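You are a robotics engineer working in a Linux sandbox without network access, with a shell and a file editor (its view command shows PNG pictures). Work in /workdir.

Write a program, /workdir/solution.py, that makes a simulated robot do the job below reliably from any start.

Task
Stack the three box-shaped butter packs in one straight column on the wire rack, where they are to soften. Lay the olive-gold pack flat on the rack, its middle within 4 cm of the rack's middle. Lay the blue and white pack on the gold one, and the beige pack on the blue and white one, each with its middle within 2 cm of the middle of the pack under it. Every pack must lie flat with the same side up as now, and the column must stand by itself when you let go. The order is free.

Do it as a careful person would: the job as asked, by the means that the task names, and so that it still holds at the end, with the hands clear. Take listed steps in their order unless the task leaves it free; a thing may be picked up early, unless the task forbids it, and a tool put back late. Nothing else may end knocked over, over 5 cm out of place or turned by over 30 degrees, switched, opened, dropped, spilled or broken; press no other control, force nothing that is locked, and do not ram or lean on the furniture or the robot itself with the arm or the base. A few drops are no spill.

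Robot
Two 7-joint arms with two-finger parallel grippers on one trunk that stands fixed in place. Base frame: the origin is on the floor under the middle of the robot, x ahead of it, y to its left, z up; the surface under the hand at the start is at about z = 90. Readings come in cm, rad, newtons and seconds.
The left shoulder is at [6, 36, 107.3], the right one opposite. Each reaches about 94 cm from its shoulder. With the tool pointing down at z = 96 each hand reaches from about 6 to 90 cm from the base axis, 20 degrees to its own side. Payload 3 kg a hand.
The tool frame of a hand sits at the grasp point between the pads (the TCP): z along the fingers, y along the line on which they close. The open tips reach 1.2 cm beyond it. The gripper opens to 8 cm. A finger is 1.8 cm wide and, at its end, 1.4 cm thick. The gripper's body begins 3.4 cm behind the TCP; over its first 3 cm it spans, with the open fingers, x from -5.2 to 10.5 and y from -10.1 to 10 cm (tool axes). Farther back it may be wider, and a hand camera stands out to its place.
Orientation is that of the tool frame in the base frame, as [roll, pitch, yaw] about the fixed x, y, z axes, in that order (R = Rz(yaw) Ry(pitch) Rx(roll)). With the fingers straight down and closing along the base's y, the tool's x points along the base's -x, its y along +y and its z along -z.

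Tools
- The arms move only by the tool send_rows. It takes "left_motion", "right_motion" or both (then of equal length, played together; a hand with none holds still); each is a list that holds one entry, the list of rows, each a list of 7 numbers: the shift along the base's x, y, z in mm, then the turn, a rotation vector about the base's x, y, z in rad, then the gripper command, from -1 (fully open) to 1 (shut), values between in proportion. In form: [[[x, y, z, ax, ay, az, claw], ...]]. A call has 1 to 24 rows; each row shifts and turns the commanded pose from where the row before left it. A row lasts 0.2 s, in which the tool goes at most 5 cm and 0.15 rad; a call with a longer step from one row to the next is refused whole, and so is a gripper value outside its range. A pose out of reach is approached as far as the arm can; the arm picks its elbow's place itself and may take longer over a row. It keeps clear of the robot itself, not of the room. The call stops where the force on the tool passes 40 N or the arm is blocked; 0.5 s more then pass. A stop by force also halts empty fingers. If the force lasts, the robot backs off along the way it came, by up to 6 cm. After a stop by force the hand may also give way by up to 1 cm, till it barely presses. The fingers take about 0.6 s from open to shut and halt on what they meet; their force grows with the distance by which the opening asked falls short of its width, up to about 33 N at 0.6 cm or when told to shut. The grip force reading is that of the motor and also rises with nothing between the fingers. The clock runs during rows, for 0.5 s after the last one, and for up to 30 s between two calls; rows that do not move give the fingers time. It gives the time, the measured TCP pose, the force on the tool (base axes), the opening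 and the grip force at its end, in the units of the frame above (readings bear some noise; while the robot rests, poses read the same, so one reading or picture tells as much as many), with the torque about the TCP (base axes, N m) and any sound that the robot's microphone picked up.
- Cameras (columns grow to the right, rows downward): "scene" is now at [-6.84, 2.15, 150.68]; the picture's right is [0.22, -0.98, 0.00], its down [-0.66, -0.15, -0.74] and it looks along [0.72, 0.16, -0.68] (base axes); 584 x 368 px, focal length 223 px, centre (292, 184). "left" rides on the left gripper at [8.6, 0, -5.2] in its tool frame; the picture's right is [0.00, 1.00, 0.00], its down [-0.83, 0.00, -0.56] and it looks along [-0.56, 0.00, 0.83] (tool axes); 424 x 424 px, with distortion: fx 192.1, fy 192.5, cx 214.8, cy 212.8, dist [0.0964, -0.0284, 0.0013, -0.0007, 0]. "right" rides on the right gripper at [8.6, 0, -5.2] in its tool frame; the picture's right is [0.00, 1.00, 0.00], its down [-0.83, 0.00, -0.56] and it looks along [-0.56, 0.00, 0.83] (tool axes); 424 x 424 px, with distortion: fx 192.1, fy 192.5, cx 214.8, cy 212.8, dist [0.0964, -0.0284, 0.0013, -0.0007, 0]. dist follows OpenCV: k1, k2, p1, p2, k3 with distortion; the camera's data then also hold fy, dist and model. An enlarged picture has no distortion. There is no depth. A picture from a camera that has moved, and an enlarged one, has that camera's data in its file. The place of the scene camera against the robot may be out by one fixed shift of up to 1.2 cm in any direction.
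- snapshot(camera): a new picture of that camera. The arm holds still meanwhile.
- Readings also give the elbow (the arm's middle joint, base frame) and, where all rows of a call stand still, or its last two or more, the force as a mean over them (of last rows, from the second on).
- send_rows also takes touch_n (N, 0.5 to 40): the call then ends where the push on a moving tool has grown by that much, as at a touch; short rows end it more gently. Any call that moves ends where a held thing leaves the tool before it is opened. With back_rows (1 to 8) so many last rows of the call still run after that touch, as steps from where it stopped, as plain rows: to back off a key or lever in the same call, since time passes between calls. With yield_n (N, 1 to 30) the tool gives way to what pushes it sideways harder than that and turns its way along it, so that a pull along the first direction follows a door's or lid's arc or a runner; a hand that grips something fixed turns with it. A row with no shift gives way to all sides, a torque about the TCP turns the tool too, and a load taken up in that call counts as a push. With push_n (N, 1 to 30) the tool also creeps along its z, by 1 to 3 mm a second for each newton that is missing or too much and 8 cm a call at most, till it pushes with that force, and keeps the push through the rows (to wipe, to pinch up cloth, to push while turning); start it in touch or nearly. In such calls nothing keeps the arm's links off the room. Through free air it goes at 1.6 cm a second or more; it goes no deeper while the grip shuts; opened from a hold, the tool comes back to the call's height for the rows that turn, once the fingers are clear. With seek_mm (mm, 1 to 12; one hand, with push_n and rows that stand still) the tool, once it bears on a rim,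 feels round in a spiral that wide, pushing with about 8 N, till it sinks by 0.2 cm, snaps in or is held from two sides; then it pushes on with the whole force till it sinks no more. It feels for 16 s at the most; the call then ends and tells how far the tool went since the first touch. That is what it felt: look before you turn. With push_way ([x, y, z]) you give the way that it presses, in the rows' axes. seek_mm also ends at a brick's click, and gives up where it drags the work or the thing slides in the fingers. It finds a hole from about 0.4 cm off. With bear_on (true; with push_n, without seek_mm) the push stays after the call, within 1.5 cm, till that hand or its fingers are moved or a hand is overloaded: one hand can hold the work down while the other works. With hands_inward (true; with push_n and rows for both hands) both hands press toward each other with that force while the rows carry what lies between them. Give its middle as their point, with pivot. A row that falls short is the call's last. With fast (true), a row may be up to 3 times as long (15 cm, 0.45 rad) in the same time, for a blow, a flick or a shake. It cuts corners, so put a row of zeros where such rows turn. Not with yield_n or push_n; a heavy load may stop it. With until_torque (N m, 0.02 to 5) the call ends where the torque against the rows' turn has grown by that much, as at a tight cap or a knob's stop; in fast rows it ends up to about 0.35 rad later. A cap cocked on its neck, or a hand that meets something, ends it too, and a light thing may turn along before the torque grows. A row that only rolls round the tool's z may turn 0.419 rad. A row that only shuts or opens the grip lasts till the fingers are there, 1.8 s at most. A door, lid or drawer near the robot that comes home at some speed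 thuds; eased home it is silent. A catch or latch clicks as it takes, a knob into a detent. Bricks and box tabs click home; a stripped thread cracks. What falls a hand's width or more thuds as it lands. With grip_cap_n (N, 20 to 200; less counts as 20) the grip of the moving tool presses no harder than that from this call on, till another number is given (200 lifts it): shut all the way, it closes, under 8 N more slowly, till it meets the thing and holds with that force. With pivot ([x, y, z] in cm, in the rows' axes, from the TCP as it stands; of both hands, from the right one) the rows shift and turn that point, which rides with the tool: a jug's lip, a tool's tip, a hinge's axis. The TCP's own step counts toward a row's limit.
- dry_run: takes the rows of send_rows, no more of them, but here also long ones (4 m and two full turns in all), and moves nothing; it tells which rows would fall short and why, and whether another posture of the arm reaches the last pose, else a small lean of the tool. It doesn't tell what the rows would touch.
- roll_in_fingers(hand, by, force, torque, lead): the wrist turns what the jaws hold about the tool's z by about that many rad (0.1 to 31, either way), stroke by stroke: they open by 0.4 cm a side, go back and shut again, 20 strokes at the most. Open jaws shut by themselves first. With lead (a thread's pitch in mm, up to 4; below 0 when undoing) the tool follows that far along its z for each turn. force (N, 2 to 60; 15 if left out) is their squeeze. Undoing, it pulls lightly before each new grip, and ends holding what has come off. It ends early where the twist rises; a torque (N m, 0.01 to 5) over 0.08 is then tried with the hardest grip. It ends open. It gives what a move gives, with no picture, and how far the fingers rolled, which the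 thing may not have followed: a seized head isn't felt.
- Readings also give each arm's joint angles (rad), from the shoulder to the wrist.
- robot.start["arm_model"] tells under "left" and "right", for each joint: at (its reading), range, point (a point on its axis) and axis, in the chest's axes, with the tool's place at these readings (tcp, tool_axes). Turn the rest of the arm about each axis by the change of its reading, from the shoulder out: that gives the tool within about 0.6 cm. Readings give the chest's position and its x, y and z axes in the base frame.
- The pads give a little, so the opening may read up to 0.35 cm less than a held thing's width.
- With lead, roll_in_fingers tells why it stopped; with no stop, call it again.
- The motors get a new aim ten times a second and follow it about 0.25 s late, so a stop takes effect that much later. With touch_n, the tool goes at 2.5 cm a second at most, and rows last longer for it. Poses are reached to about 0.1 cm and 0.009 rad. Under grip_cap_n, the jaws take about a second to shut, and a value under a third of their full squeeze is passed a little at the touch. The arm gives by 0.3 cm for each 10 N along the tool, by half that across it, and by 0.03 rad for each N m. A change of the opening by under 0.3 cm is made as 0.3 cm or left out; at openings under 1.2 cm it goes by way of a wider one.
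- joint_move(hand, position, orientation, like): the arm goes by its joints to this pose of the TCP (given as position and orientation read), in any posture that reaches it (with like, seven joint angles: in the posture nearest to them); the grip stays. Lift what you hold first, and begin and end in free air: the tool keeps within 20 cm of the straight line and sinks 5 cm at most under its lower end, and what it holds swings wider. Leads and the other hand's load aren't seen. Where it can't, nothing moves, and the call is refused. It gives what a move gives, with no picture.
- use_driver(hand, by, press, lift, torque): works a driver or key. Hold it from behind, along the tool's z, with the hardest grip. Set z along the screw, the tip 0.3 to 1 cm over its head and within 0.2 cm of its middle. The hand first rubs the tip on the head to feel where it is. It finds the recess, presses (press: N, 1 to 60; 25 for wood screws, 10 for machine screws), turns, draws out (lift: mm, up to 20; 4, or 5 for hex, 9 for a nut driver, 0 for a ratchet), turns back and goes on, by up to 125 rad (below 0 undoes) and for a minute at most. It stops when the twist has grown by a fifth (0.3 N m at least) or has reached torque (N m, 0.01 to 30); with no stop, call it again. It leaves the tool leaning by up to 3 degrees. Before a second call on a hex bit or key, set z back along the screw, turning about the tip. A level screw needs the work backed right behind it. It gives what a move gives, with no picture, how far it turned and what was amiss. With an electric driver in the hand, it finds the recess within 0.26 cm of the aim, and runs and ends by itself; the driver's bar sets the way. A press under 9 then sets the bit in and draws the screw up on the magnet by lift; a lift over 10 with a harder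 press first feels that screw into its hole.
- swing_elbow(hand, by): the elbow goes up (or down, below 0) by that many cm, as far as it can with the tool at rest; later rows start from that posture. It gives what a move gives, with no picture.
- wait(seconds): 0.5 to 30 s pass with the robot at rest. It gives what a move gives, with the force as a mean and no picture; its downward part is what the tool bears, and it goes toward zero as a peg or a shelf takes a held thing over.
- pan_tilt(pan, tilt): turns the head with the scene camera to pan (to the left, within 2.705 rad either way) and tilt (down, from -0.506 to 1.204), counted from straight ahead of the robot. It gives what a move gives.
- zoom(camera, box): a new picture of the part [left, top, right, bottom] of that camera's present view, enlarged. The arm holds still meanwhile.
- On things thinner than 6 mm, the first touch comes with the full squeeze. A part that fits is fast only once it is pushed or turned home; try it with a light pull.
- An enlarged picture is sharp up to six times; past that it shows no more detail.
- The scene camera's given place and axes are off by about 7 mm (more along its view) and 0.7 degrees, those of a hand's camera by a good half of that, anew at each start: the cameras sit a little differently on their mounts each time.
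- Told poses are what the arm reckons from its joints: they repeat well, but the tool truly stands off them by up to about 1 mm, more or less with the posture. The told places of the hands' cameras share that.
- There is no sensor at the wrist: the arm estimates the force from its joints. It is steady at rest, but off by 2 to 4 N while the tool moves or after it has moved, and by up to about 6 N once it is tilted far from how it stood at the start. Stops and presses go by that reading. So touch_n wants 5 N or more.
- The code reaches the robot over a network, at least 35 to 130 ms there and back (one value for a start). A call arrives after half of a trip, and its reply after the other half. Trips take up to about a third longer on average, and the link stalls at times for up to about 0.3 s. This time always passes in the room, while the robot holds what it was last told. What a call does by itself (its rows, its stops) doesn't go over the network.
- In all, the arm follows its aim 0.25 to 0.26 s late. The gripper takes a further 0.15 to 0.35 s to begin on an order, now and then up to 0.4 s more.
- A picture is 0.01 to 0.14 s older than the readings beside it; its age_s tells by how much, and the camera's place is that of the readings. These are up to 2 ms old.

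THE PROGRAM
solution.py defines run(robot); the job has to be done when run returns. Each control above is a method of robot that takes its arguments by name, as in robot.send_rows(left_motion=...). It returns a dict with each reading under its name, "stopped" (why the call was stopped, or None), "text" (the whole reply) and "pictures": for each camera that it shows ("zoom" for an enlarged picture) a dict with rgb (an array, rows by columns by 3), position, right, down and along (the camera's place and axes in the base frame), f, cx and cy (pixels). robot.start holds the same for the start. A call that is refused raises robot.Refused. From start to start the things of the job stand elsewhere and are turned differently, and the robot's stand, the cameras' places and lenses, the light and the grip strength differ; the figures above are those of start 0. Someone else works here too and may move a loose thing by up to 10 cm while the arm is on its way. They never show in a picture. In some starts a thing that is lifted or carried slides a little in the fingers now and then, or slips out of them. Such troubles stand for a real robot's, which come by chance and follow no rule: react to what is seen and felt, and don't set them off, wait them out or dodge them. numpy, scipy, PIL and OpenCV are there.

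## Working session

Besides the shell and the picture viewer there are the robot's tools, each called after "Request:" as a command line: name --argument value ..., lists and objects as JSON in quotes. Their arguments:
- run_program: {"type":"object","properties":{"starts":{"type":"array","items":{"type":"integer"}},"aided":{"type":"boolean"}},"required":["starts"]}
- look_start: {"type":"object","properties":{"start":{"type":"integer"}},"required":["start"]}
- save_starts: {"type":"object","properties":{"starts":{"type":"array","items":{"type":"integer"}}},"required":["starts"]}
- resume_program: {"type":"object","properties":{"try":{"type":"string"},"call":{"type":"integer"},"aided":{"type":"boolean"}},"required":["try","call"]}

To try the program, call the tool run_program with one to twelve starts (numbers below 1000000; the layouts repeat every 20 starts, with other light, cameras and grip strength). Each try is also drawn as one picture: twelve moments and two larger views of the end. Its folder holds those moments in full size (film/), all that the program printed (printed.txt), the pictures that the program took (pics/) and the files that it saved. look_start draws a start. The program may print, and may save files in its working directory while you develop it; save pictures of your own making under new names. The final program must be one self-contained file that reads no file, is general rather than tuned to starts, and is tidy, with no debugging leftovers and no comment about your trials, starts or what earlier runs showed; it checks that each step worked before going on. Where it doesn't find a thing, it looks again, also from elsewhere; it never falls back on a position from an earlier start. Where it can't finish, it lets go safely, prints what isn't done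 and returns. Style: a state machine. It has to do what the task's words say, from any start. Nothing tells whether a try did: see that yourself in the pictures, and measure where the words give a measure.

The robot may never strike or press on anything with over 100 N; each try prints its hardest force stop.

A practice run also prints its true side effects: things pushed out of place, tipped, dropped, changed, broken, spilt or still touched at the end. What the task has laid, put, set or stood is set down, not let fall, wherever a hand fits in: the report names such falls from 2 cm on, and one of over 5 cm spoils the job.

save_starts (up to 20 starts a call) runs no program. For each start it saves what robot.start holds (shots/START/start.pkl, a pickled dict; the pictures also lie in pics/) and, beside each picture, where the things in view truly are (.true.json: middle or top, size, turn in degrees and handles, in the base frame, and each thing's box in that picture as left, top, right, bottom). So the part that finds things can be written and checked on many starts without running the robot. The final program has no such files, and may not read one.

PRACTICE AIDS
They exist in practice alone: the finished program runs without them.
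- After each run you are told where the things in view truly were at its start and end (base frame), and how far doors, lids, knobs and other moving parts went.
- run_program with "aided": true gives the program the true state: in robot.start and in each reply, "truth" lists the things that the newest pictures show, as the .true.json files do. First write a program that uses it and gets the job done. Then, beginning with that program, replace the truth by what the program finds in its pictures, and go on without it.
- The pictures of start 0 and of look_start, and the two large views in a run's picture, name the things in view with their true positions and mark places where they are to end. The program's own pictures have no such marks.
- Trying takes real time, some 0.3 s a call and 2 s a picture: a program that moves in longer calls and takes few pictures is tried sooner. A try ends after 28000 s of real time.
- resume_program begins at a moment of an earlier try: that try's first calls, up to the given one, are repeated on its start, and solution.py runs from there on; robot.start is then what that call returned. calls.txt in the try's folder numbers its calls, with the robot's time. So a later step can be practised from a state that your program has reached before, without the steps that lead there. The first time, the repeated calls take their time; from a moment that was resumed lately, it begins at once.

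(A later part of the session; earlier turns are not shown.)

View /workdir/dev/a.png

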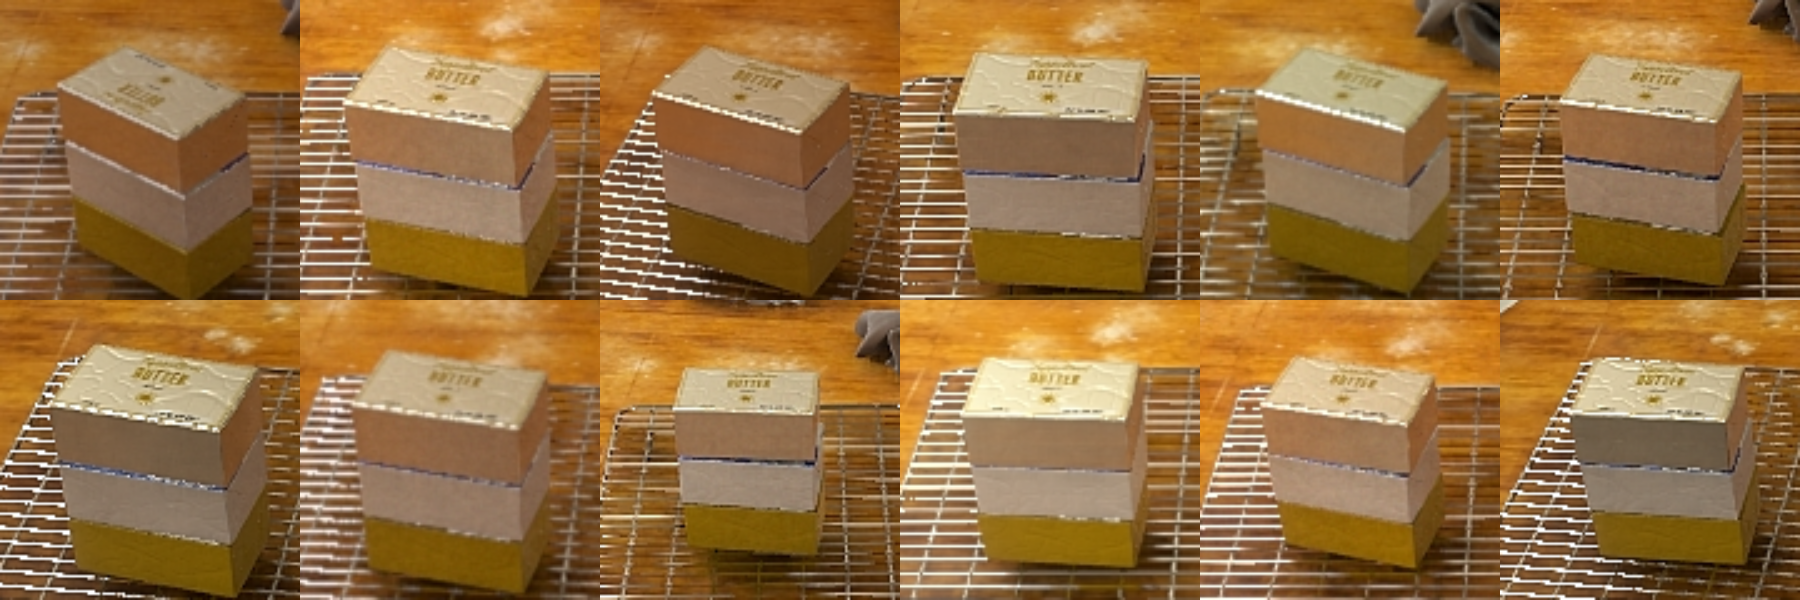

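```bash
cd /workdir && wc -l src/*.py && cat src/a_head.py src/b_vision.py
```

```text
  108 src/a_head.py
  268 src/b_vision.py
  175 src/c_arm.py
  155 src/d_scene.py
  139 src/e_plan.py
  254 src/f_job.py
 1099 total
"""Stack the gold, the blue and white, and the beige butter pack on the wire rack.

The head camera finds the packs and the rack; the hand cameras measure a pack before it
is gripped, in the fingers, and against the pack below. A state machine (Job) always works
on the lowest pack that is out of place, so a pack that was moved, slipped or came to lie
badly is simply found and handled again. Lengths are in cm and angles in rad.
"""
import itertools
from dataclasses import dataclass
from enum import Enum, auto

import cv2
import numpy as np
from scipy.spatial.transform import Rotation

ORDER = ("gold", "blue", "beige")
TABLE_Z = 90.0
PACK_HALF = np.array([5.0, 3.1, 2.0])
RACK_HALF = np.array([20.0, 13.0, 0.9])
UP = np.array([0.0, 0.0, 1.0])
LEVEL = np.array([1.0, 1.0, 0.0])
DEG = np.pi / 180


# ------------------------------------------------------------------------------ geometry

def wrap(angle, period=2 * np.pi):
    return (angle + period / 2) % period - period / 2


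def unit(vector):
    return vector / max(np.linalg.norm(vector), 1e-9)


def turn_z(angle):
    c, s = np.cos(angle), np.sin(angle)
    return np.array([[c, -s, 0], [s, c, 0], [0, 0, 1]])


def turn_y(angle):
    c, s = np.cos(angle), np.sin(angle)
    return np.array([[c, 0, s], [0, 1, 0], [-s, 0, c]])


def grid(*values):
    return np.array(list(itertools.product(*values)), float)


SOLE = grid(np.linspace(-1, 1, 5), np.linspace(-1, 1, 3), [-1]) * PACK_HALF


@dataclass
class Pose:
    """A place, and the frame's axes as columns. A pack's x is its length, its z its label."""
    centre: np.ndarray
    axes: np.ndarray

    @staticmethod
    def flat(x, y, z, yaw):
        return Pose(np.array([x, y, z], float), turn_z(yaw))

    @property
    def yaw(self):
        return np.arctan2(self.axes[1, 0] - self.axes[0, 1], self.axes[0, 0] + self.axes[1, 1])

    @property
    def tilt(self):
        return np.arccos(np.clip(self.axes[2, 2], -1, 1))

    def __matmul__(self, other):
        return Pose(self.to_outer(other.centre), self.axes @ other.axes)

    def inverse(self):
        return Pose(-self.axes.T @ self.centre, self.axes.T)

    def shifted(self, shift):
        return Pose(self.centre + shift, self.axes)

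    def to_outer(self, points):
        return points @ self.axes.T + self.centre

    def to_inner(self, points):
        return (points - self.centre) @ self.axes

    def apart(self, other):
        """The horizontal distance between the two middles."""
        return np.linalg.norm((self.centre - other.centre)[:2])

    def askew(self, other):
        """The angle between the two lengthwise lines, seen from above."""
        return abs(wrap(self.yaw - other.yaw, np.pi))


class Terrain:
    """The table top with some (pose, half size) blocks on it, as a field of heights."""

    def __init__(self, blocks):
        self.blocks = blocks

    def height(self, points, margin=0.0):
        z = np.full(points.shape[:-1], TABLE_Z)
        for pose, half in self.blocks:
            inside = (np.abs((points - pose.centre) * LEVEL @ pose.axes) <= half + margin).all(-1)
            z[inside] = np.maximum(z[inside], pose.centre[2] + np.abs(pose.axes[2]) @ half)
        return z

    def clearance(self, points, margin):
        return (points[..., 2] - self.height(points, margin)).min(-1)


# -------------------------------------------------------------------------------- vision

# A colour is (log of green over red, counted from the table's wood; blue over green).
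# For each pack: the stretch of colours that its label takes, and that of its plain faces.
COLOURS = {
    "gold": (((0.25, 0.15), (0.32, 0.60)), ((0.14, 0.05), (0.15, 0.36))),
    "blue": (((0.43, 0.89), (0.75, 1.35)), ((0.20, 0.72), (0.32, 0.84))),
    "beige": (((0.33, 0.66), (0.46, 0.90)), ((0.00, 0.45), (0.20, 0.72))),
}
COLOUR_SPREAD = np.array([0.05, 0.08])
UNSEEN = 0.45  # what a hidden part of a model scores: less than a match, more than a miss


def pack_model():
    """Sample points on a pack: per face, and per half edge with the two faces it joins."""
    faces, normals, edges, joins = [], [], [], []
    for axis, sign in itertools.product(range(3), (-1, 1)):
        spots = grid([-0.8, -0.3, 0.3, 0.8], [-0.8, -0.3, 0.3, 0.8])
        faces.append(np.insert(spots, axis, sign, axis=1) * PACK_HALF)
        normals.append(sign * np.eye(3)[axis])
    for a, b in itertools.combinations(range(6), 2):
        way = np.cross(normals[a], normals[b])
        for half in (-1, 1) if way.any() else ():
            along = half * np.linspace(0.08, 0.88, 5)[:, None]
            edges.append((normals[a] + normals[b] + along * way) * PACK_HALF)
            joins.append((a, b))
    return np.array(faces), np.array(normals), np.array(edges), np.array(joins)


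FACES, NORMALS, EDGES, JOINS = pack_model()
LABEL_FACE = 5
FACE_AREAS = PACK_HALF.prod() / (np.abs(NORMALS) @ PACK_HALF)


def ramp(values, low, high):
    return np.clip((values - low) / (high - low), 0, 1)


def disc(size):
    return cv2.getStructuringElement(cv2.MORPH_ELLIPSE, (size, size))


def sample(image, pixels):
    flat = pixels.astype(np.float32).reshape(len(pixels), -1, 2)
    values = cv2.remap(image, flat, None, cv2.INTER_LINEAR, borderMode=cv2.BORDER_CONSTANT)
    return values.reshape(pixels.shape[:-1] + image.shape[2:])


class View:
    """One picture, freed of distortion, with the maps that models are matched against."""

    def __init__(self, picture, shift=0.0, turn=np.eye(3)):
        self.place = np.array(picture["position"]) + shift
        self.axes = np.array([picture["right"], picture["down"], picture["along"]]) @ turn.T
        self.focal = np.array([picture["f"], picture.get("fy", picture["f"])])
        self.middle = np.array([picture["cx"], picture["cy"]])
        rgb = np.ascontiguousarray(picture["rgb"])
        self.depth = np.full(rgb.shape[:2], 1e3, np.float32)
        if "dist" in picture:
            matrix = np.vstack([np.c_[np.diag(self.focal), self.middle], UP])
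            lens = np.array(picture["dist"], float)
            rgb = cv2.undistort(rgb, matrix, lens)
            self.depth[cv2.undistort(np.full_like(rgb[..., 0], 255), matrix, lens) < 255] = 0
        rows, columns = np.indices(rgb.shape[:2])
        self.rays = np.dstack([(np.dstack([columns, rows]) - self.middle) / self.focal,
                               np.ones(rgb.shape[:2])]) @ self.axes
        pixels_per_cm = self.focal[0] * max(-self.axes[2, 2], 0.6) / (self.place[2] - TABLE_Z)
        self._make_maps(rgb.astype(np.float32), disc(2 * int(np.clip(0.28 * pixels_per_cm + 0.5, 2, 5)) + 1))

    def _make_maps(self, rgb, wire):
        red, green, blue = cv2.split(cv2.GaussianBlur(rgb, (0, 0), 0.8) + 8)
        hue = np.log(green / red)
        wood = (red > 50) & (red < 250) & (blue < 0.33 * red) & (hue < -0.33)
        hue -= np.clip(np.median(hue[wood]), -0.65, -0.42) if wood.sum() > 500 else -0.5
        self.wires = cv2.morphologyEx(blue / red, cv2.MORPH_TOPHAT, wire)
        hue, pale, light = (cv2.morphologyEx(layer, cv2.MORPH_OPEN, wire)
                            for layer in (hue, blue / green, np.log(red + green)))
        self.colour = np.dstack([np.minimum(hue, 0.75), np.minimum(pale, 1.35)])
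        self.blue = ramp(pale, 1.05, 1.2)
        self.glare = ramp(light, np.log(380), np.log(460)) * ramp(hue, 0.25, 0.33)
        self.contrast = np.dstack([4 * np.minimum(hue, 0.6), 2 * np.minimum(pale, 1.1), light])

    def likeness(self, stretch):
        """How near each pixel's colour is to a stretch of colours, from 0 to 1."""
        start, end = np.array(stretch) / COLOUR_SPREAD
        off, way = self.colour / COLOUR_SPREAD - start, end - start
        off -= np.clip(off @ way / (way @ way), 0, 1)[..., None] * way
        return ramp(np.linalg.norm(off, axis=-1), 2.0, 0.9).astype(np.float32)

    def project(self, points):
        seen = ((points - self.place) @ self.axes.T).astype(np.float32)
        depth = np.maximum(seen[..., 2], 0.5)
        return seen[..., :2] / depth[..., None] * self.focal + self.middle, depth

    def on_level(self, rays, z):
        return self.place + rays * ((z - self.place[2]) / np.minimum(rays[..., 2], -1e-3))[..., None]

    def at_height(self, pose, z):
        """The pose, moved along its line of sight until its middle is at the height z."""
        return Pose(self.on_level(pose.centre - self.place, z), pose.axes)

    def hide(self, blocks):
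        self.depth = self.depth_behind(blocks)

    def depth_behind(self, blocks):
        """The depth from which on each pixel is hidden by one of the (pose, half size) blocks."""
        depth = self.depth
        for pose, half in blocks:
            start, ways = pose.to_inner(self.place), self.rays @ pose.axes + 1e-9
            a, b = (-half - start) / ways, (half - start) / ways
            enter, leave = np.minimum(a, b).max(-1), np.maximum(a, b).min(-1)
            depth = np.where((enter < leave) & (enter > 0), np.minimum(depth, enter), depth)
        return depth.astype(np.float32)


def placed(points, centres, axes):
    """The points of a model under each of many poses."""
    moved = points.reshape(-1, 3) @ axes.transpose(0, 2, 1) + centres[:, None]
    return moved.reshape((len(centres),) + points.shape)


def agreement(values, weights, shown, unseen):
    """A weighted geometric mean over a model's parts, so that one bad part tells.

    Hidden parts count with the value `unseen`, or not at all if that is None.
    """
    seen = (weights * shown).sum(1) + 1e-6
    logs = (weights * shown * np.log(0.12 + 0.88 * values)).sum(1) + 1e-6 * np.log(0.12)
    if unseen is None:
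        return np.exp(logs / seen)
    total = weights.sum(1) + 1e-6
    return np.exp((logs + (total - seen) * np.log(unseen)) / total)


def mean_where(values, free):
    return (values * free).sum(2) / np.maximum(free.sum(2), 1)


class PackMatch:
    """Scores poses of one pack in one view by the colours of its faces and by its edges."""
    half = PACK_HALF

    def __init__(self, view, name, blocks=()):
        self.view, self.depth = view, cv2.erode(view.depth_behind(blocks), disc(5))
        self.label, self.plain = (view.likeness(stretch) for stretch in COLOURS[name])
        self.label = np.maximum(self.label, 0.8 * view.glare).astype(np.float32)
        self.striped = name == "blue"

    def likelihood(self):
        return cv2.blur(self.label, (13, 13)) ** 4 * (1.1 - cv2.blur(self.label, (91, 91))) ** 2

    def __call__(self, centres, axes, width, unseen=UNSEEN):
        """Gives each pose's score, from 0 to 1, and the share of its edges that shows."""
        view = self.view
        to_eye = np.einsum("ni,nij->nj", view.place - centres, axes)[:, None] - NORMALS * PACK_HALF
        facing = (to_eye * NORMALS).sum(-1) / np.linalg.norm(to_eye, axis=-1)

        pixels, depth = view.project(placed(FACES, centres, axes))
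        suits = sample(self.plain, pixels)
        suits[:, LABEL_FACE] = sample(self.label, pixels[:, LABEL_FACE])
        free = sample(self.depth, pixels) > depth
        suits = mean_where(suits, free)
        stripe = ramp(mean_where(sample(view.blue, pixels), free)[:, LABEL_FACE], 0.03, 0.22)
        suits[:, LABEL_FACE] *= stripe if self.striped else 1 - stripe
        colour = agreement(suits, np.maximum(facing, 0) * FACE_AREAS, free.mean(2), unseen)

        pixels, depth = view.project(placed(EDGES, centres, axes))
        way = pixels[:, :, -1:] - pixels[:, :, :1]
        length = np.linalg.norm(way, axis=-1, keepdims=True) + 1e-3
        across = width * way[..., ::-1] * (1, -1) / length
        sides = pixels + across, pixels - across
        free = np.minimum(*(sample(self.depth, side) for side in sides)) > depth
        step = mean_where(np.subtract(*(sample(view.contrast, side) for side in sides)), free[..., None])
        strength = np.linalg.norm(step, axis=-1)
        weights = np.sqrt(length[:, :, 0, 0]) * (facing[:, JOINS].max(-1) > 0.03)
        edges = agreement(strength / (strength + 0.25), weights, free.mean(2), unseen)
        return colour ** 0.4 * edges ** 0.6, (weights * free.mean(2)).sum(1) / (weights.sum(1) + 1e-6)


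class RackMatch:
    """Scores poses of the rack: wire along its rim and inside it, none around it."""
    half = RACK_HALF

    def __init__(self, view, blocks=()):
        self.view, self.depth = view, cv2.erode(view.depth_behind(blocks), disc(5))
        self.wire = ramp(view.wires, 0.03, 0.15)
        self.mesh = cv2.morphologyEx(self.wire, cv2.MORPH_CLOSE, disc(9))
        steps = np.linspace(-0.92, 0.92, 20)
        sides = np.array([side for sign in (-1, 1) for side in (grid(steps, [sign], [1]), grid([sign], steps, [1]))])
        outward = np.where(np.abs(sides) == 1, sides, 0) * (1, 1, 0)
        self.rim, self.inside, self.outside = (sides * RACK_HALF + by * outward for by in (-0.2, -2.0, 1.8))

    def likelihood(self):
        return cv2.blur(self.mesh, (61, 61)) ** 4

    def __call__(self, centres, axes, width, unseen=UNSEEN):
        points = placed(np.array([self.rim, self.inside, self.outside]), centres, axes)
        pixels, depth = self.view.project(points)
        wire = np.minimum(1.3 * cv2.GaussianBlur(self.wire, (0, 0), width / 2), 1)
        suits = np.concatenate([sample(wire, pixels[:, 0]), sample(self.mesh, pixels[:, 1]),
                                1 - sample(self.mesh, pixels[:, 2])], axis=1)
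        free = (sample(self.depth, pixels) > depth).reshape(suits.shape)
        shown = free.mean(2)
        return agreement(mean_where(suits, free), np.ones_like(shown), shown, unseen), shown.mean(1)


@dataclass
class Fit:
    pose: Pose
    score: float  # of the whole model, to compare fits by
    quality: float  # of the part that shows
    shown: float


def as_arrays(poses):
    return np.array([pose.centre for pose in poses]), np.array([pose.axes for pose in poses])


def fit(match, seeds, spread, frame=np.eye(3), stiffness=0.0):
    """An annealed random search round the seed poses.

    `spread` is how far it looks along and about the axes of `frame`; `stiffness` is what
    the square of each of these six steps costs.
    """
    rng = np.random.default_rng(0)
    spread = np.array(spread, float)
    centres, axes = as_arrays(seeds)

    def poses(seed, steps):
        turns = Rotation.from_rotvec(steps[:, 3:] @ frame.T).as_matrix()
        return centres[seed] + steps[:, :3] @ frame.T, turns @ axes[seed]

    seed = np.arange(900) % len(seeds)
    steps = rng.normal(size=(len(seed), 6)) * spread * 0.6
    steps[:len(seeds)] = 0
    pixels_per_cm = match.view.focal[0] / np.linalg.norm(centres[0] - match.view.place)
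    coarse = np.clip(0.3 * pixels_per_cm * spread[:3].max(), 3, 8)
    for progress in np.linspace(0, 1, 8 + 2 * np.count_nonzero(spread)):
        scores = match(*poses(seed, steps), coarse * (1.8 / coarse) ** progress)[0]
        scores -= (stiffness * steps ** 2).sum(1)
        best = np.argsort(-scores)[:round(30 - 24 * progress)]
        parents = np.resize(best, 240)
        noise = rng.normal(size=(240, 6)) * spread * 0.5 * 0.08 ** progress * rng.random((240, 1))
        noise[:len(best)] = 0
        seed, steps = seed[parents], steps[parents] + noise
    centre, turn = poses(seed[:1], steps[:1])
    quality, shown = match(centre, turn, 2.5, None)
    return Fit(Pose(centre[0], turn[0]), scores[best[0]], quality[0], shown[0])


def search(match, z, spread=(1.5, 1.5, 0, 0, 0, 0.3), places=4):
    """Fits the model, its middle at the height z, at the likeliest places of the whole view."""
    rng = np.random.default_rng(0)
    view = match.view
    spots = view.on_level(view.rays, z + match.half[2]) - match.half[2] * UP
    steep = view.rays[..., 2] < -0.4 * np.linalg.norm(view.rays, axis=-1)
    near = steep & (np.linalg.norm(spots[..., :2], axis=-1) < 110) & (view.depth > 100)
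    odds = (match.likelihood() * near).ravel().astype(float) + 1e-9
    spots = spots.reshape(-1, 3)[rng.choice(odds.size, 3000, p=odds / odds.sum())]
    seeds = [Pose(spot, turn_z(rng.uniform(0, np.pi))) for spot in spots]
    left, fits = np.argsort(-match(*as_arrays(seeds), 4.0)[0]), []
    while len(left) and len(fits) < places:
        close = np.linalg.norm(spots[left] - spots[left[0]], axis=1) < 5
        fits.append(fit(match, [seeds[i] for i in left[close][:20]], spread))
        left = left[~close]
    return sorted(fits, key=lambda found: -found.score)
```

```bash
cd /workdir && cat src/c_arm.py src/d_scene.py
```

```text
# ---------------------------------------------------------------------------------- arms

OPEN, SHUT = -1.0, 1.0
HOVER = 7.5  # how far a hand stands back from a pack to look at it
CARRY_GAP = 3.3  # what a carried pack keeps between itself and all below it
FREE_GAP = 4.0  # the same for an empty hand


class Setback(Exception):
    """A step did not work as it should."""


@dataclass
class Stance:
    """A pose of the tool with a level closing line. The hand's camera faces the heading."""
    point: np.ndarray
    heading: float
    lean: float

    @property
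    def pose(self):
        return Pose(self.point, turn_z(self.heading) @ turn_y(-self.lean) * (-1, 1, -1))

    def shifted(self, shift):
        return Stance(self.point + shift, self.heading, self.lean)

    def backed(self, distance):
        return self.shifted(-distance * self.pose.axes[:, 2])

    def turn_to(self, other):
        return np.hypot(other.heading - self.heading, other.lean - self.lean)

    def line_to(self, other, step):
        """The stances after this one on the straight way to the other, one for each row."""
        way = other.point - self.point
        count = int(np.ceil(max(np.linalg.norm(way) / step, self.turn_to(other) / 0.11, 1)))
        return [Stance(self.point + share * way, self.heading + share * (other.heading - self.heading),
                       self.lean + share * (other.lean - self.lean))
                for share in np.arange(1, count + 1) / count]


def underside(opening):
    """Points of the hand that can meet something from above: fingers, palm and camera."""
    half = opening / 2
    return np.vstack([grid([-0.9, 0.9], [-half - 1.4, -half, half, half + 1.4], [1.2]),
                      grid([-1.0, 1.0], [-half - 2.6, half + 2.6], [-1.2]),
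                      grid([-5.2, 0, 5.2], np.linspace(-10, 10, 7), [-3.4]),
                      grid([8.0, 10.5], [-3, 0, 3], [-3.4])])


OPEN_HAND, SHUT_HAND = underside(8.0), underside(0.0)


class Arm:
    """One arm: its reach, its motions and its camera."""

    def __init__(self, robot, side):
        self.robot, self.side = robot, side
        self.readings = robot.start
        self.claw = OPEN
        self.camera_shift = np.zeros(3)
        model = robot.start["arm_model"][side]
        joints, along = np.array(model["point"]), np.array(model["tool_axes"][2])
        self.shoulder = joints[0] + robot.start["chest position"]
        self.span = np.linalg.norm(joints[3] - joints[1]) + np.linalg.norm(joints[5] - joints[3])
        hand = model["tcp"] - joints[5]
        self.wrist_back = hand @ along
        self.wrist_aside = np.linalg.norm(hand - self.wrist_back * along)
        self.home = Stance(np.array([48.0, np.sign(self.shoulder[1]) * 37, TABLE_Z + 26]), 0.0, 0.0)

    @property
    def pose(self):
        turn = Rotation.from_euler("xyz", self.readings[f"{self.side}_orientation"])
        return Pose(np.array(self.readings[f"{self.side}_position"]), turn.as_matrix())

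    @property
    def stance(self):
        pose = self.pose
        return Stance(pose.centre, np.arctan2(-pose.axes[0, 1], pose.axes[1, 1]), np.arcsin(-pose.axes[2, 0]))

    @property
    def opening(self):
        return self.readings[f"{self.side}_opening"]

    @property
    def holds_pack(self):
        return self.claw == SHUT and abs(self.opening - 2 * PACK_HALF[1]) < 0.45

    def bearing(self, point):
        return np.arctan2(point[1] - self.shoulder[1], point[0] - self.shoulder[0])

    def slack(self, stance):
        """How much farther the arm could stretch from this stance; below zero it is out of reach."""
        if abs(stance.heading - self.bearing(stance.point)) > 110 * DEG:
            return -np.inf
        along = stance.pose.axes[:, 2]
        wrist = stance.point - self.wrist_back * along - self.shoulder
        aside = np.linalg.norm(np.cross(wrist, along)) - self.wrist_aside
        return self.span - np.hypot(wrist @ along, aside)

    def within_reach(self, stance):
        while -np.inf < self.slack(stance) < 0:
            stance = stance.shifted(0.3 * unit((self.shoulder - stance.point) * LEVEL))
        return stance

    def _send(self, rows, **options):
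        self.readings = self.robot.send_rows(**{f"{self.side}_motion": [rows]}, **options)
        return self.readings["stopped"]

    def grip(self, claw):
        self.claw = claw
        self._send([[0.0] * 6 + [claw]])

    def follow(self, stances, step, **options):
        """Goes through the stances at `step` cm a row at most. Gives why it was stopped, or None."""
        way = [self.stance]
        for stance in stances:
            way += way[-1].line_to(stance, step)
        poses = [self.pose] + [stance.pose for stance in way[1:]]
        rows = [[*(10 * (b.centre - a.centre)), *Rotation.from_matrix(b.axes @ a.axes.T).as_rotvec(), self.claw]
                for a, b in zip(poses, poses[1:])]
        for first in range(0, len(rows), 24):
            stopped = self._send(rows[first:first + 24], **options)
            if stopped:
                return stopped
        return None

    def move(self, stances, step=3.0):
        """Follows the stances, and raises a Setback unless it gets to the last."""
        stopped = self.follow(stances, step)
        if stopped:
            raise Setback(stopped)
        if np.linalg.norm(self.stance.point - stances[-1].point) > 1 or self.stance.turn_to(stances[-1]) > 0.1:
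            raise Setback(f"the {self.side} arm fell short")

    def feel(self, stance, step, force):
        """Goes gently to the stance. Tells whether it touched something on the way."""
        return bool(self.follow([stance], step, touch_n=force))

    def travel(self, goal, terrain, load=None):
        """Goes to the goal, or over it, as high as the terrain demands of the hand and its load."""
        body, gap, step = OPEN_HAND, FREE_GAP, 4.5
        if load is not None:
            body, gap, step = np.vstack([OPEN_HAND, load.to_outer(SOLE)]), CARRY_GAP, 2.5
        line = [self.stance] + self.stance.line_to(goal, 0.7 * step)
        heights = np.array([stance.point[2] for stance in line])
        room = terrain.clearance(np.array([stance.pose.to_outer(body) for stance in line]), 3.0)
        index = np.arange(len(line))
        ramps = heights + np.maximum(gap - room, 0) - 0.7 * step * np.abs(index - index[:, None])
        self.move([self.within_reach(stance.shifted(rise * UP))
                   for stance, rise in zip(line, ramps.max(1) - heights)], step)

    def park(self, terrain):
        if np.linalg.norm(self.pose.centre - self.home.point) > 1:
            self.travel(self.home, terrain)

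    def look(self):
        """Gives the hand camera's view, with the parts that the hand itself hides marked."""
        reply = self.robot.snapshot(camera=self.side)
        self.readings = {**self.readings, **reply}
        view = View(reply["pictures"][self.side], self.pose.axes @ self.camera_shift)
        parts = [((0, 0, -6), (3.2, 11, 2.6))]
        for sign in (-1, 1):
            parts += [((0, sign * (self.opening / 2 + 1), -0.3), (1.1, 1.0, 1.6)),
                      ((0, sign * (self.opening / 2 + 3), -2.4), (1.1, 2.6, 1.0))]
        view.hide([(self.pose @ Pose.flat(*centre, 0), np.array(half)) for centre, half in parts])
        return view

    def look_over(self, point, terrain):
        """Gives the hand camera's view of the surroundings of a point, from high above."""
        above = (point - 8 * unit((point - self.shoulder) * LEVEL)) * LEVEL + (TABLE_Z + 24) * UP
        self.travel(self.within_reach(Stance(above, self.bearing(above), 0.0)), terrain)
        return self.look()


# --------------------------------------------------------------------------------- scene

GOOD_FIT, FAIR_FIT = 0.72, 0.6
WORK_AREA = grid([32, 100], [-33, 42], [TABLE_Z])
SIDE_AREAS = (WORK_AREA + (0, -35, 0), WORK_AREA + (0, 35, 0))


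class Head:
    """The head camera, and the turn that brings it into line with the arms."""

    def __init__(self, robot):
        self.robot = robot
        self.turn = np.eye(3)
        robot.pan_tilt(pan=0.08, tilt=0.68)
        self.whole = View(robot.snapshot(camera="scene")["pictures"]["scene"])

    def look(self, area):
        pixels = np.clip(self.whole.project(area)[0], 0, self.whole.depth.shape[::-1])
        box = [int(value) for value in (*pixels.min(0), *pixels.max(0))]
        return View(self.robot.zoom(camera="scene", box=box)["pictures"]["zoom"], turn=self.turn)

    def correct(self, pairs):
        """Takes pairs of where the head saw a thing and where it really is."""
        turns = [np.cross(*(unit(pose.centre - self.whole.place) for pose in pair)) for pair in pairs]
        turns = [turn for turn in turns if np.linalg.norm(turn) < 4 * DEG]
        if turns:
            self.turn = Rotation.from_rotvec(np.median(turns, axis=0)).as_matrix() @ self.turn


class Scene:
    """Where the rack and the packs were last seen, and which of them are not found now."""

    def __init__(self):
        self.rack = None
        self.packs = {}
        self.first_seen = {}
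        self.missing = {"rack", *ORDER}

    def blocks(self, without=None, below=np.inf):
        return [(pose, PACK_HALF) for name, pose in self.packs.items()
                if name != without and name not in self.missing and pose.centre[2] < below]

    def terrain(self, without=None, below=np.inf):
        return Terrain(self.blocks(without, below) + ([(self.rack, RACK_HALF)] if self.rack else []))

    def update(self, view, names):
        """Looks for the named things: first where they were, from the top down, then everywhere."""
        if "rack" in names:
            self._note("rack", self._find_rack(view))
        packs = [name for name in ORDER if name in names]
        packs.sort(key=lambda name: -self.packs[name].centre[2] if name in self.packs else 0)
        for name in packs:
            self._note(name, self._find_pack(view, name, everywhere=False))
        for name in packs:
            if name in self.missing:
                self._note(name, self._find_pack(view, name, everywhere=True))

    def _note(self, name, pose):
        if pose is None:
            self.missing.add(name)
            return
        self.missing.discard(name)
        if name == "rack":
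            self.rack = pose
        else:
            self.packs[name] = pose
            self.first_seen.setdefault(name, pose)

    def _find_rack(self, view):
        match, z, spread = RackMatch(view, self.blocks()), TABLE_Z + RACK_HALF[2], (3, 3, 2, 0, 0, 0.2)
        fits = [fit(match, [self.rack], spread)] if self.rack else []
        if not fits or fits[0].quality < GOOD_FIT:
            fits += search(match, z, spread=spread)
        best = max(fits, key=lambda found: found.score)
        return view.at_height(best.pose, z) if best.score > (GOOD_FIT + FAIR_FIT) / 2 else None

    def _find_pack(self, view, name, everywhere):
        others, last = self.blocks(name), self.packs.get(name)
        match = PackMatch(view, name, others)

        def merit(found):
            moved = found.pose.apart(last) if last else 16
            clash = any((np.abs(pose.to_inner(found.pose.centre)) < half + 1).all() for pose, half in others)
            return found.quality - 0.006 * moved - 2 * max(0, 0.33 - found.shown) - clash

        fits = [fit(match, [last], (3, 3, 0, 0, 0, 0.15))] if last else []
        if everywhere:
            levels = {TABLE_Z + PACK_HALF[2]} | ({round(last.centre[2], 1)} if last else set())
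            fits += [found for z in levels for found in search(match, z)]
            stacked = [pose.shifted(side * 2 * half[2] * UP) for pose, half in others for side in (-1, 1)]
            fits += [fit(match, [seed], (3, 3, 0, 0, 0, 0.4)) for seed in stacked if seed.centre[2] > TABLE_Z + 1]
        fits = [self._settle(match, name, found) for found in sorted(fits, key=merit)[-3:]]
        best = max(fits, key=merit, default=None)
        return best.pose if best and merit(best) > (FAIR_FIT if everywhere else GOOD_FIT) else None

    def _settle(self, match, name, found):
        """Refits a pack so that it lies on what is under it: flat, or tilted over an edge."""
        pose = found.pose
        support = self.terrain(name, below=pose.centre[2] + 2).height(pose.to_outer(SOLE), 1.0)
        levels = np.unique(support.round(1)) + PACK_HALF[2]
        uneven = len(levels) > 1
        if name in self.packs and self.packs[name].tilt < 0.01:
            levels = np.union1d(levels.round(1), round(self.packs[name].centre[2], 1))
        flat = Pose.flat(*pose.centre, pose.yaw)
        best = max((found if abs(z - pose.centre[2]) < 0.1 and pose.tilt < 0.01
                    else fit(match, [match.view.at_height(flat, z)], (1.5, 1.5, 0, 0, 0, 0.15)) for z in levels),
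                   key=lambda one: one.score)
        if uneven:
            seeds = [pose, match.view.at_height(flat, levels.mean())]
            tilted = fit(match, seeds, (1.5, 1.5, 1, 0.35, 0.35, 0.2))
            if tilted.pose.tilt > 7 * DEG and tilted.score > best.score + 0.03:
                return tilted
        return best

    @staticmethod
    def under(name):
        """The name of the pack that belongs under this one, or None."""
        return (None, *ORDER)[ORDER.index(name)]

    def goal(self, name):
        if self.under(name):
            return self.packs[self.under(name)].shifted(2 * PACK_HALF[2] * UP)
        return Pose.flat(*self.rack.centre + (RACK_HALF[2] + PACK_HALF[2]) * UP, self.packs[name].yaw)

    def lying_on(self, name):
        pack = self.packs[name]
        area = Terrain([(pack, PACK_HALF)])
        return [other for other, pose in self.packs.items() if other not in self.missing
                and pose.centre[2] > pack.centre[2] + 1.5 and area.height(pose.to_outer(SOLE)).max() > TABLE_Z]

    def in_place(self, name):
        if self.missing & {name, "rack"}:
            return False
        pack, goal = self.packs[name], self.goal(name)
        limit = (1.2 if self.under(name) else 2.6) + (0.4 if self.lying_on(name) else 0)
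        return (pack.apart(goal) < limit and abs(pack.centre[2] - goal.centre[2]) < 1
                and pack.tilt < 7 * DEG and pack.askew(goal) < 15 * DEG)

    def to_do(self):
        """The lowest pack that is out of place, and all that belong above it."""
        return list(itertools.dropwhile(self.in_place, ORDER))

    def spare_places(self, name):
        """Free, level places between those where the rack and the packs have stood."""
        terrain = self.terrain(name)
        corners = [pose.centre for pose in (self.rack, *self.first_seen.values())]
        spots = {tuple((a + share * (b - a))[:2].round()) for a, b in itertools.combinations(corners, 2)
                 for share in np.linspace(0, 1, 7)}
        for spot, yaw in itertools.product(sorted(spots), np.arange(0, 180, 30) * DEG):
            around = terrain.height(Pose.flat(*spot, 0, yaw).to_outer(SOLE * 1.5))
            place = Pose.flat(*spot, around[0] + PACK_HALF[2], yaw)
            if np.ptp(around) < 0.1 and around[0] < TABLE_Z + 3 and (name == ORDER[0] or place.apart(self.rack) > 16):
                yield place
```

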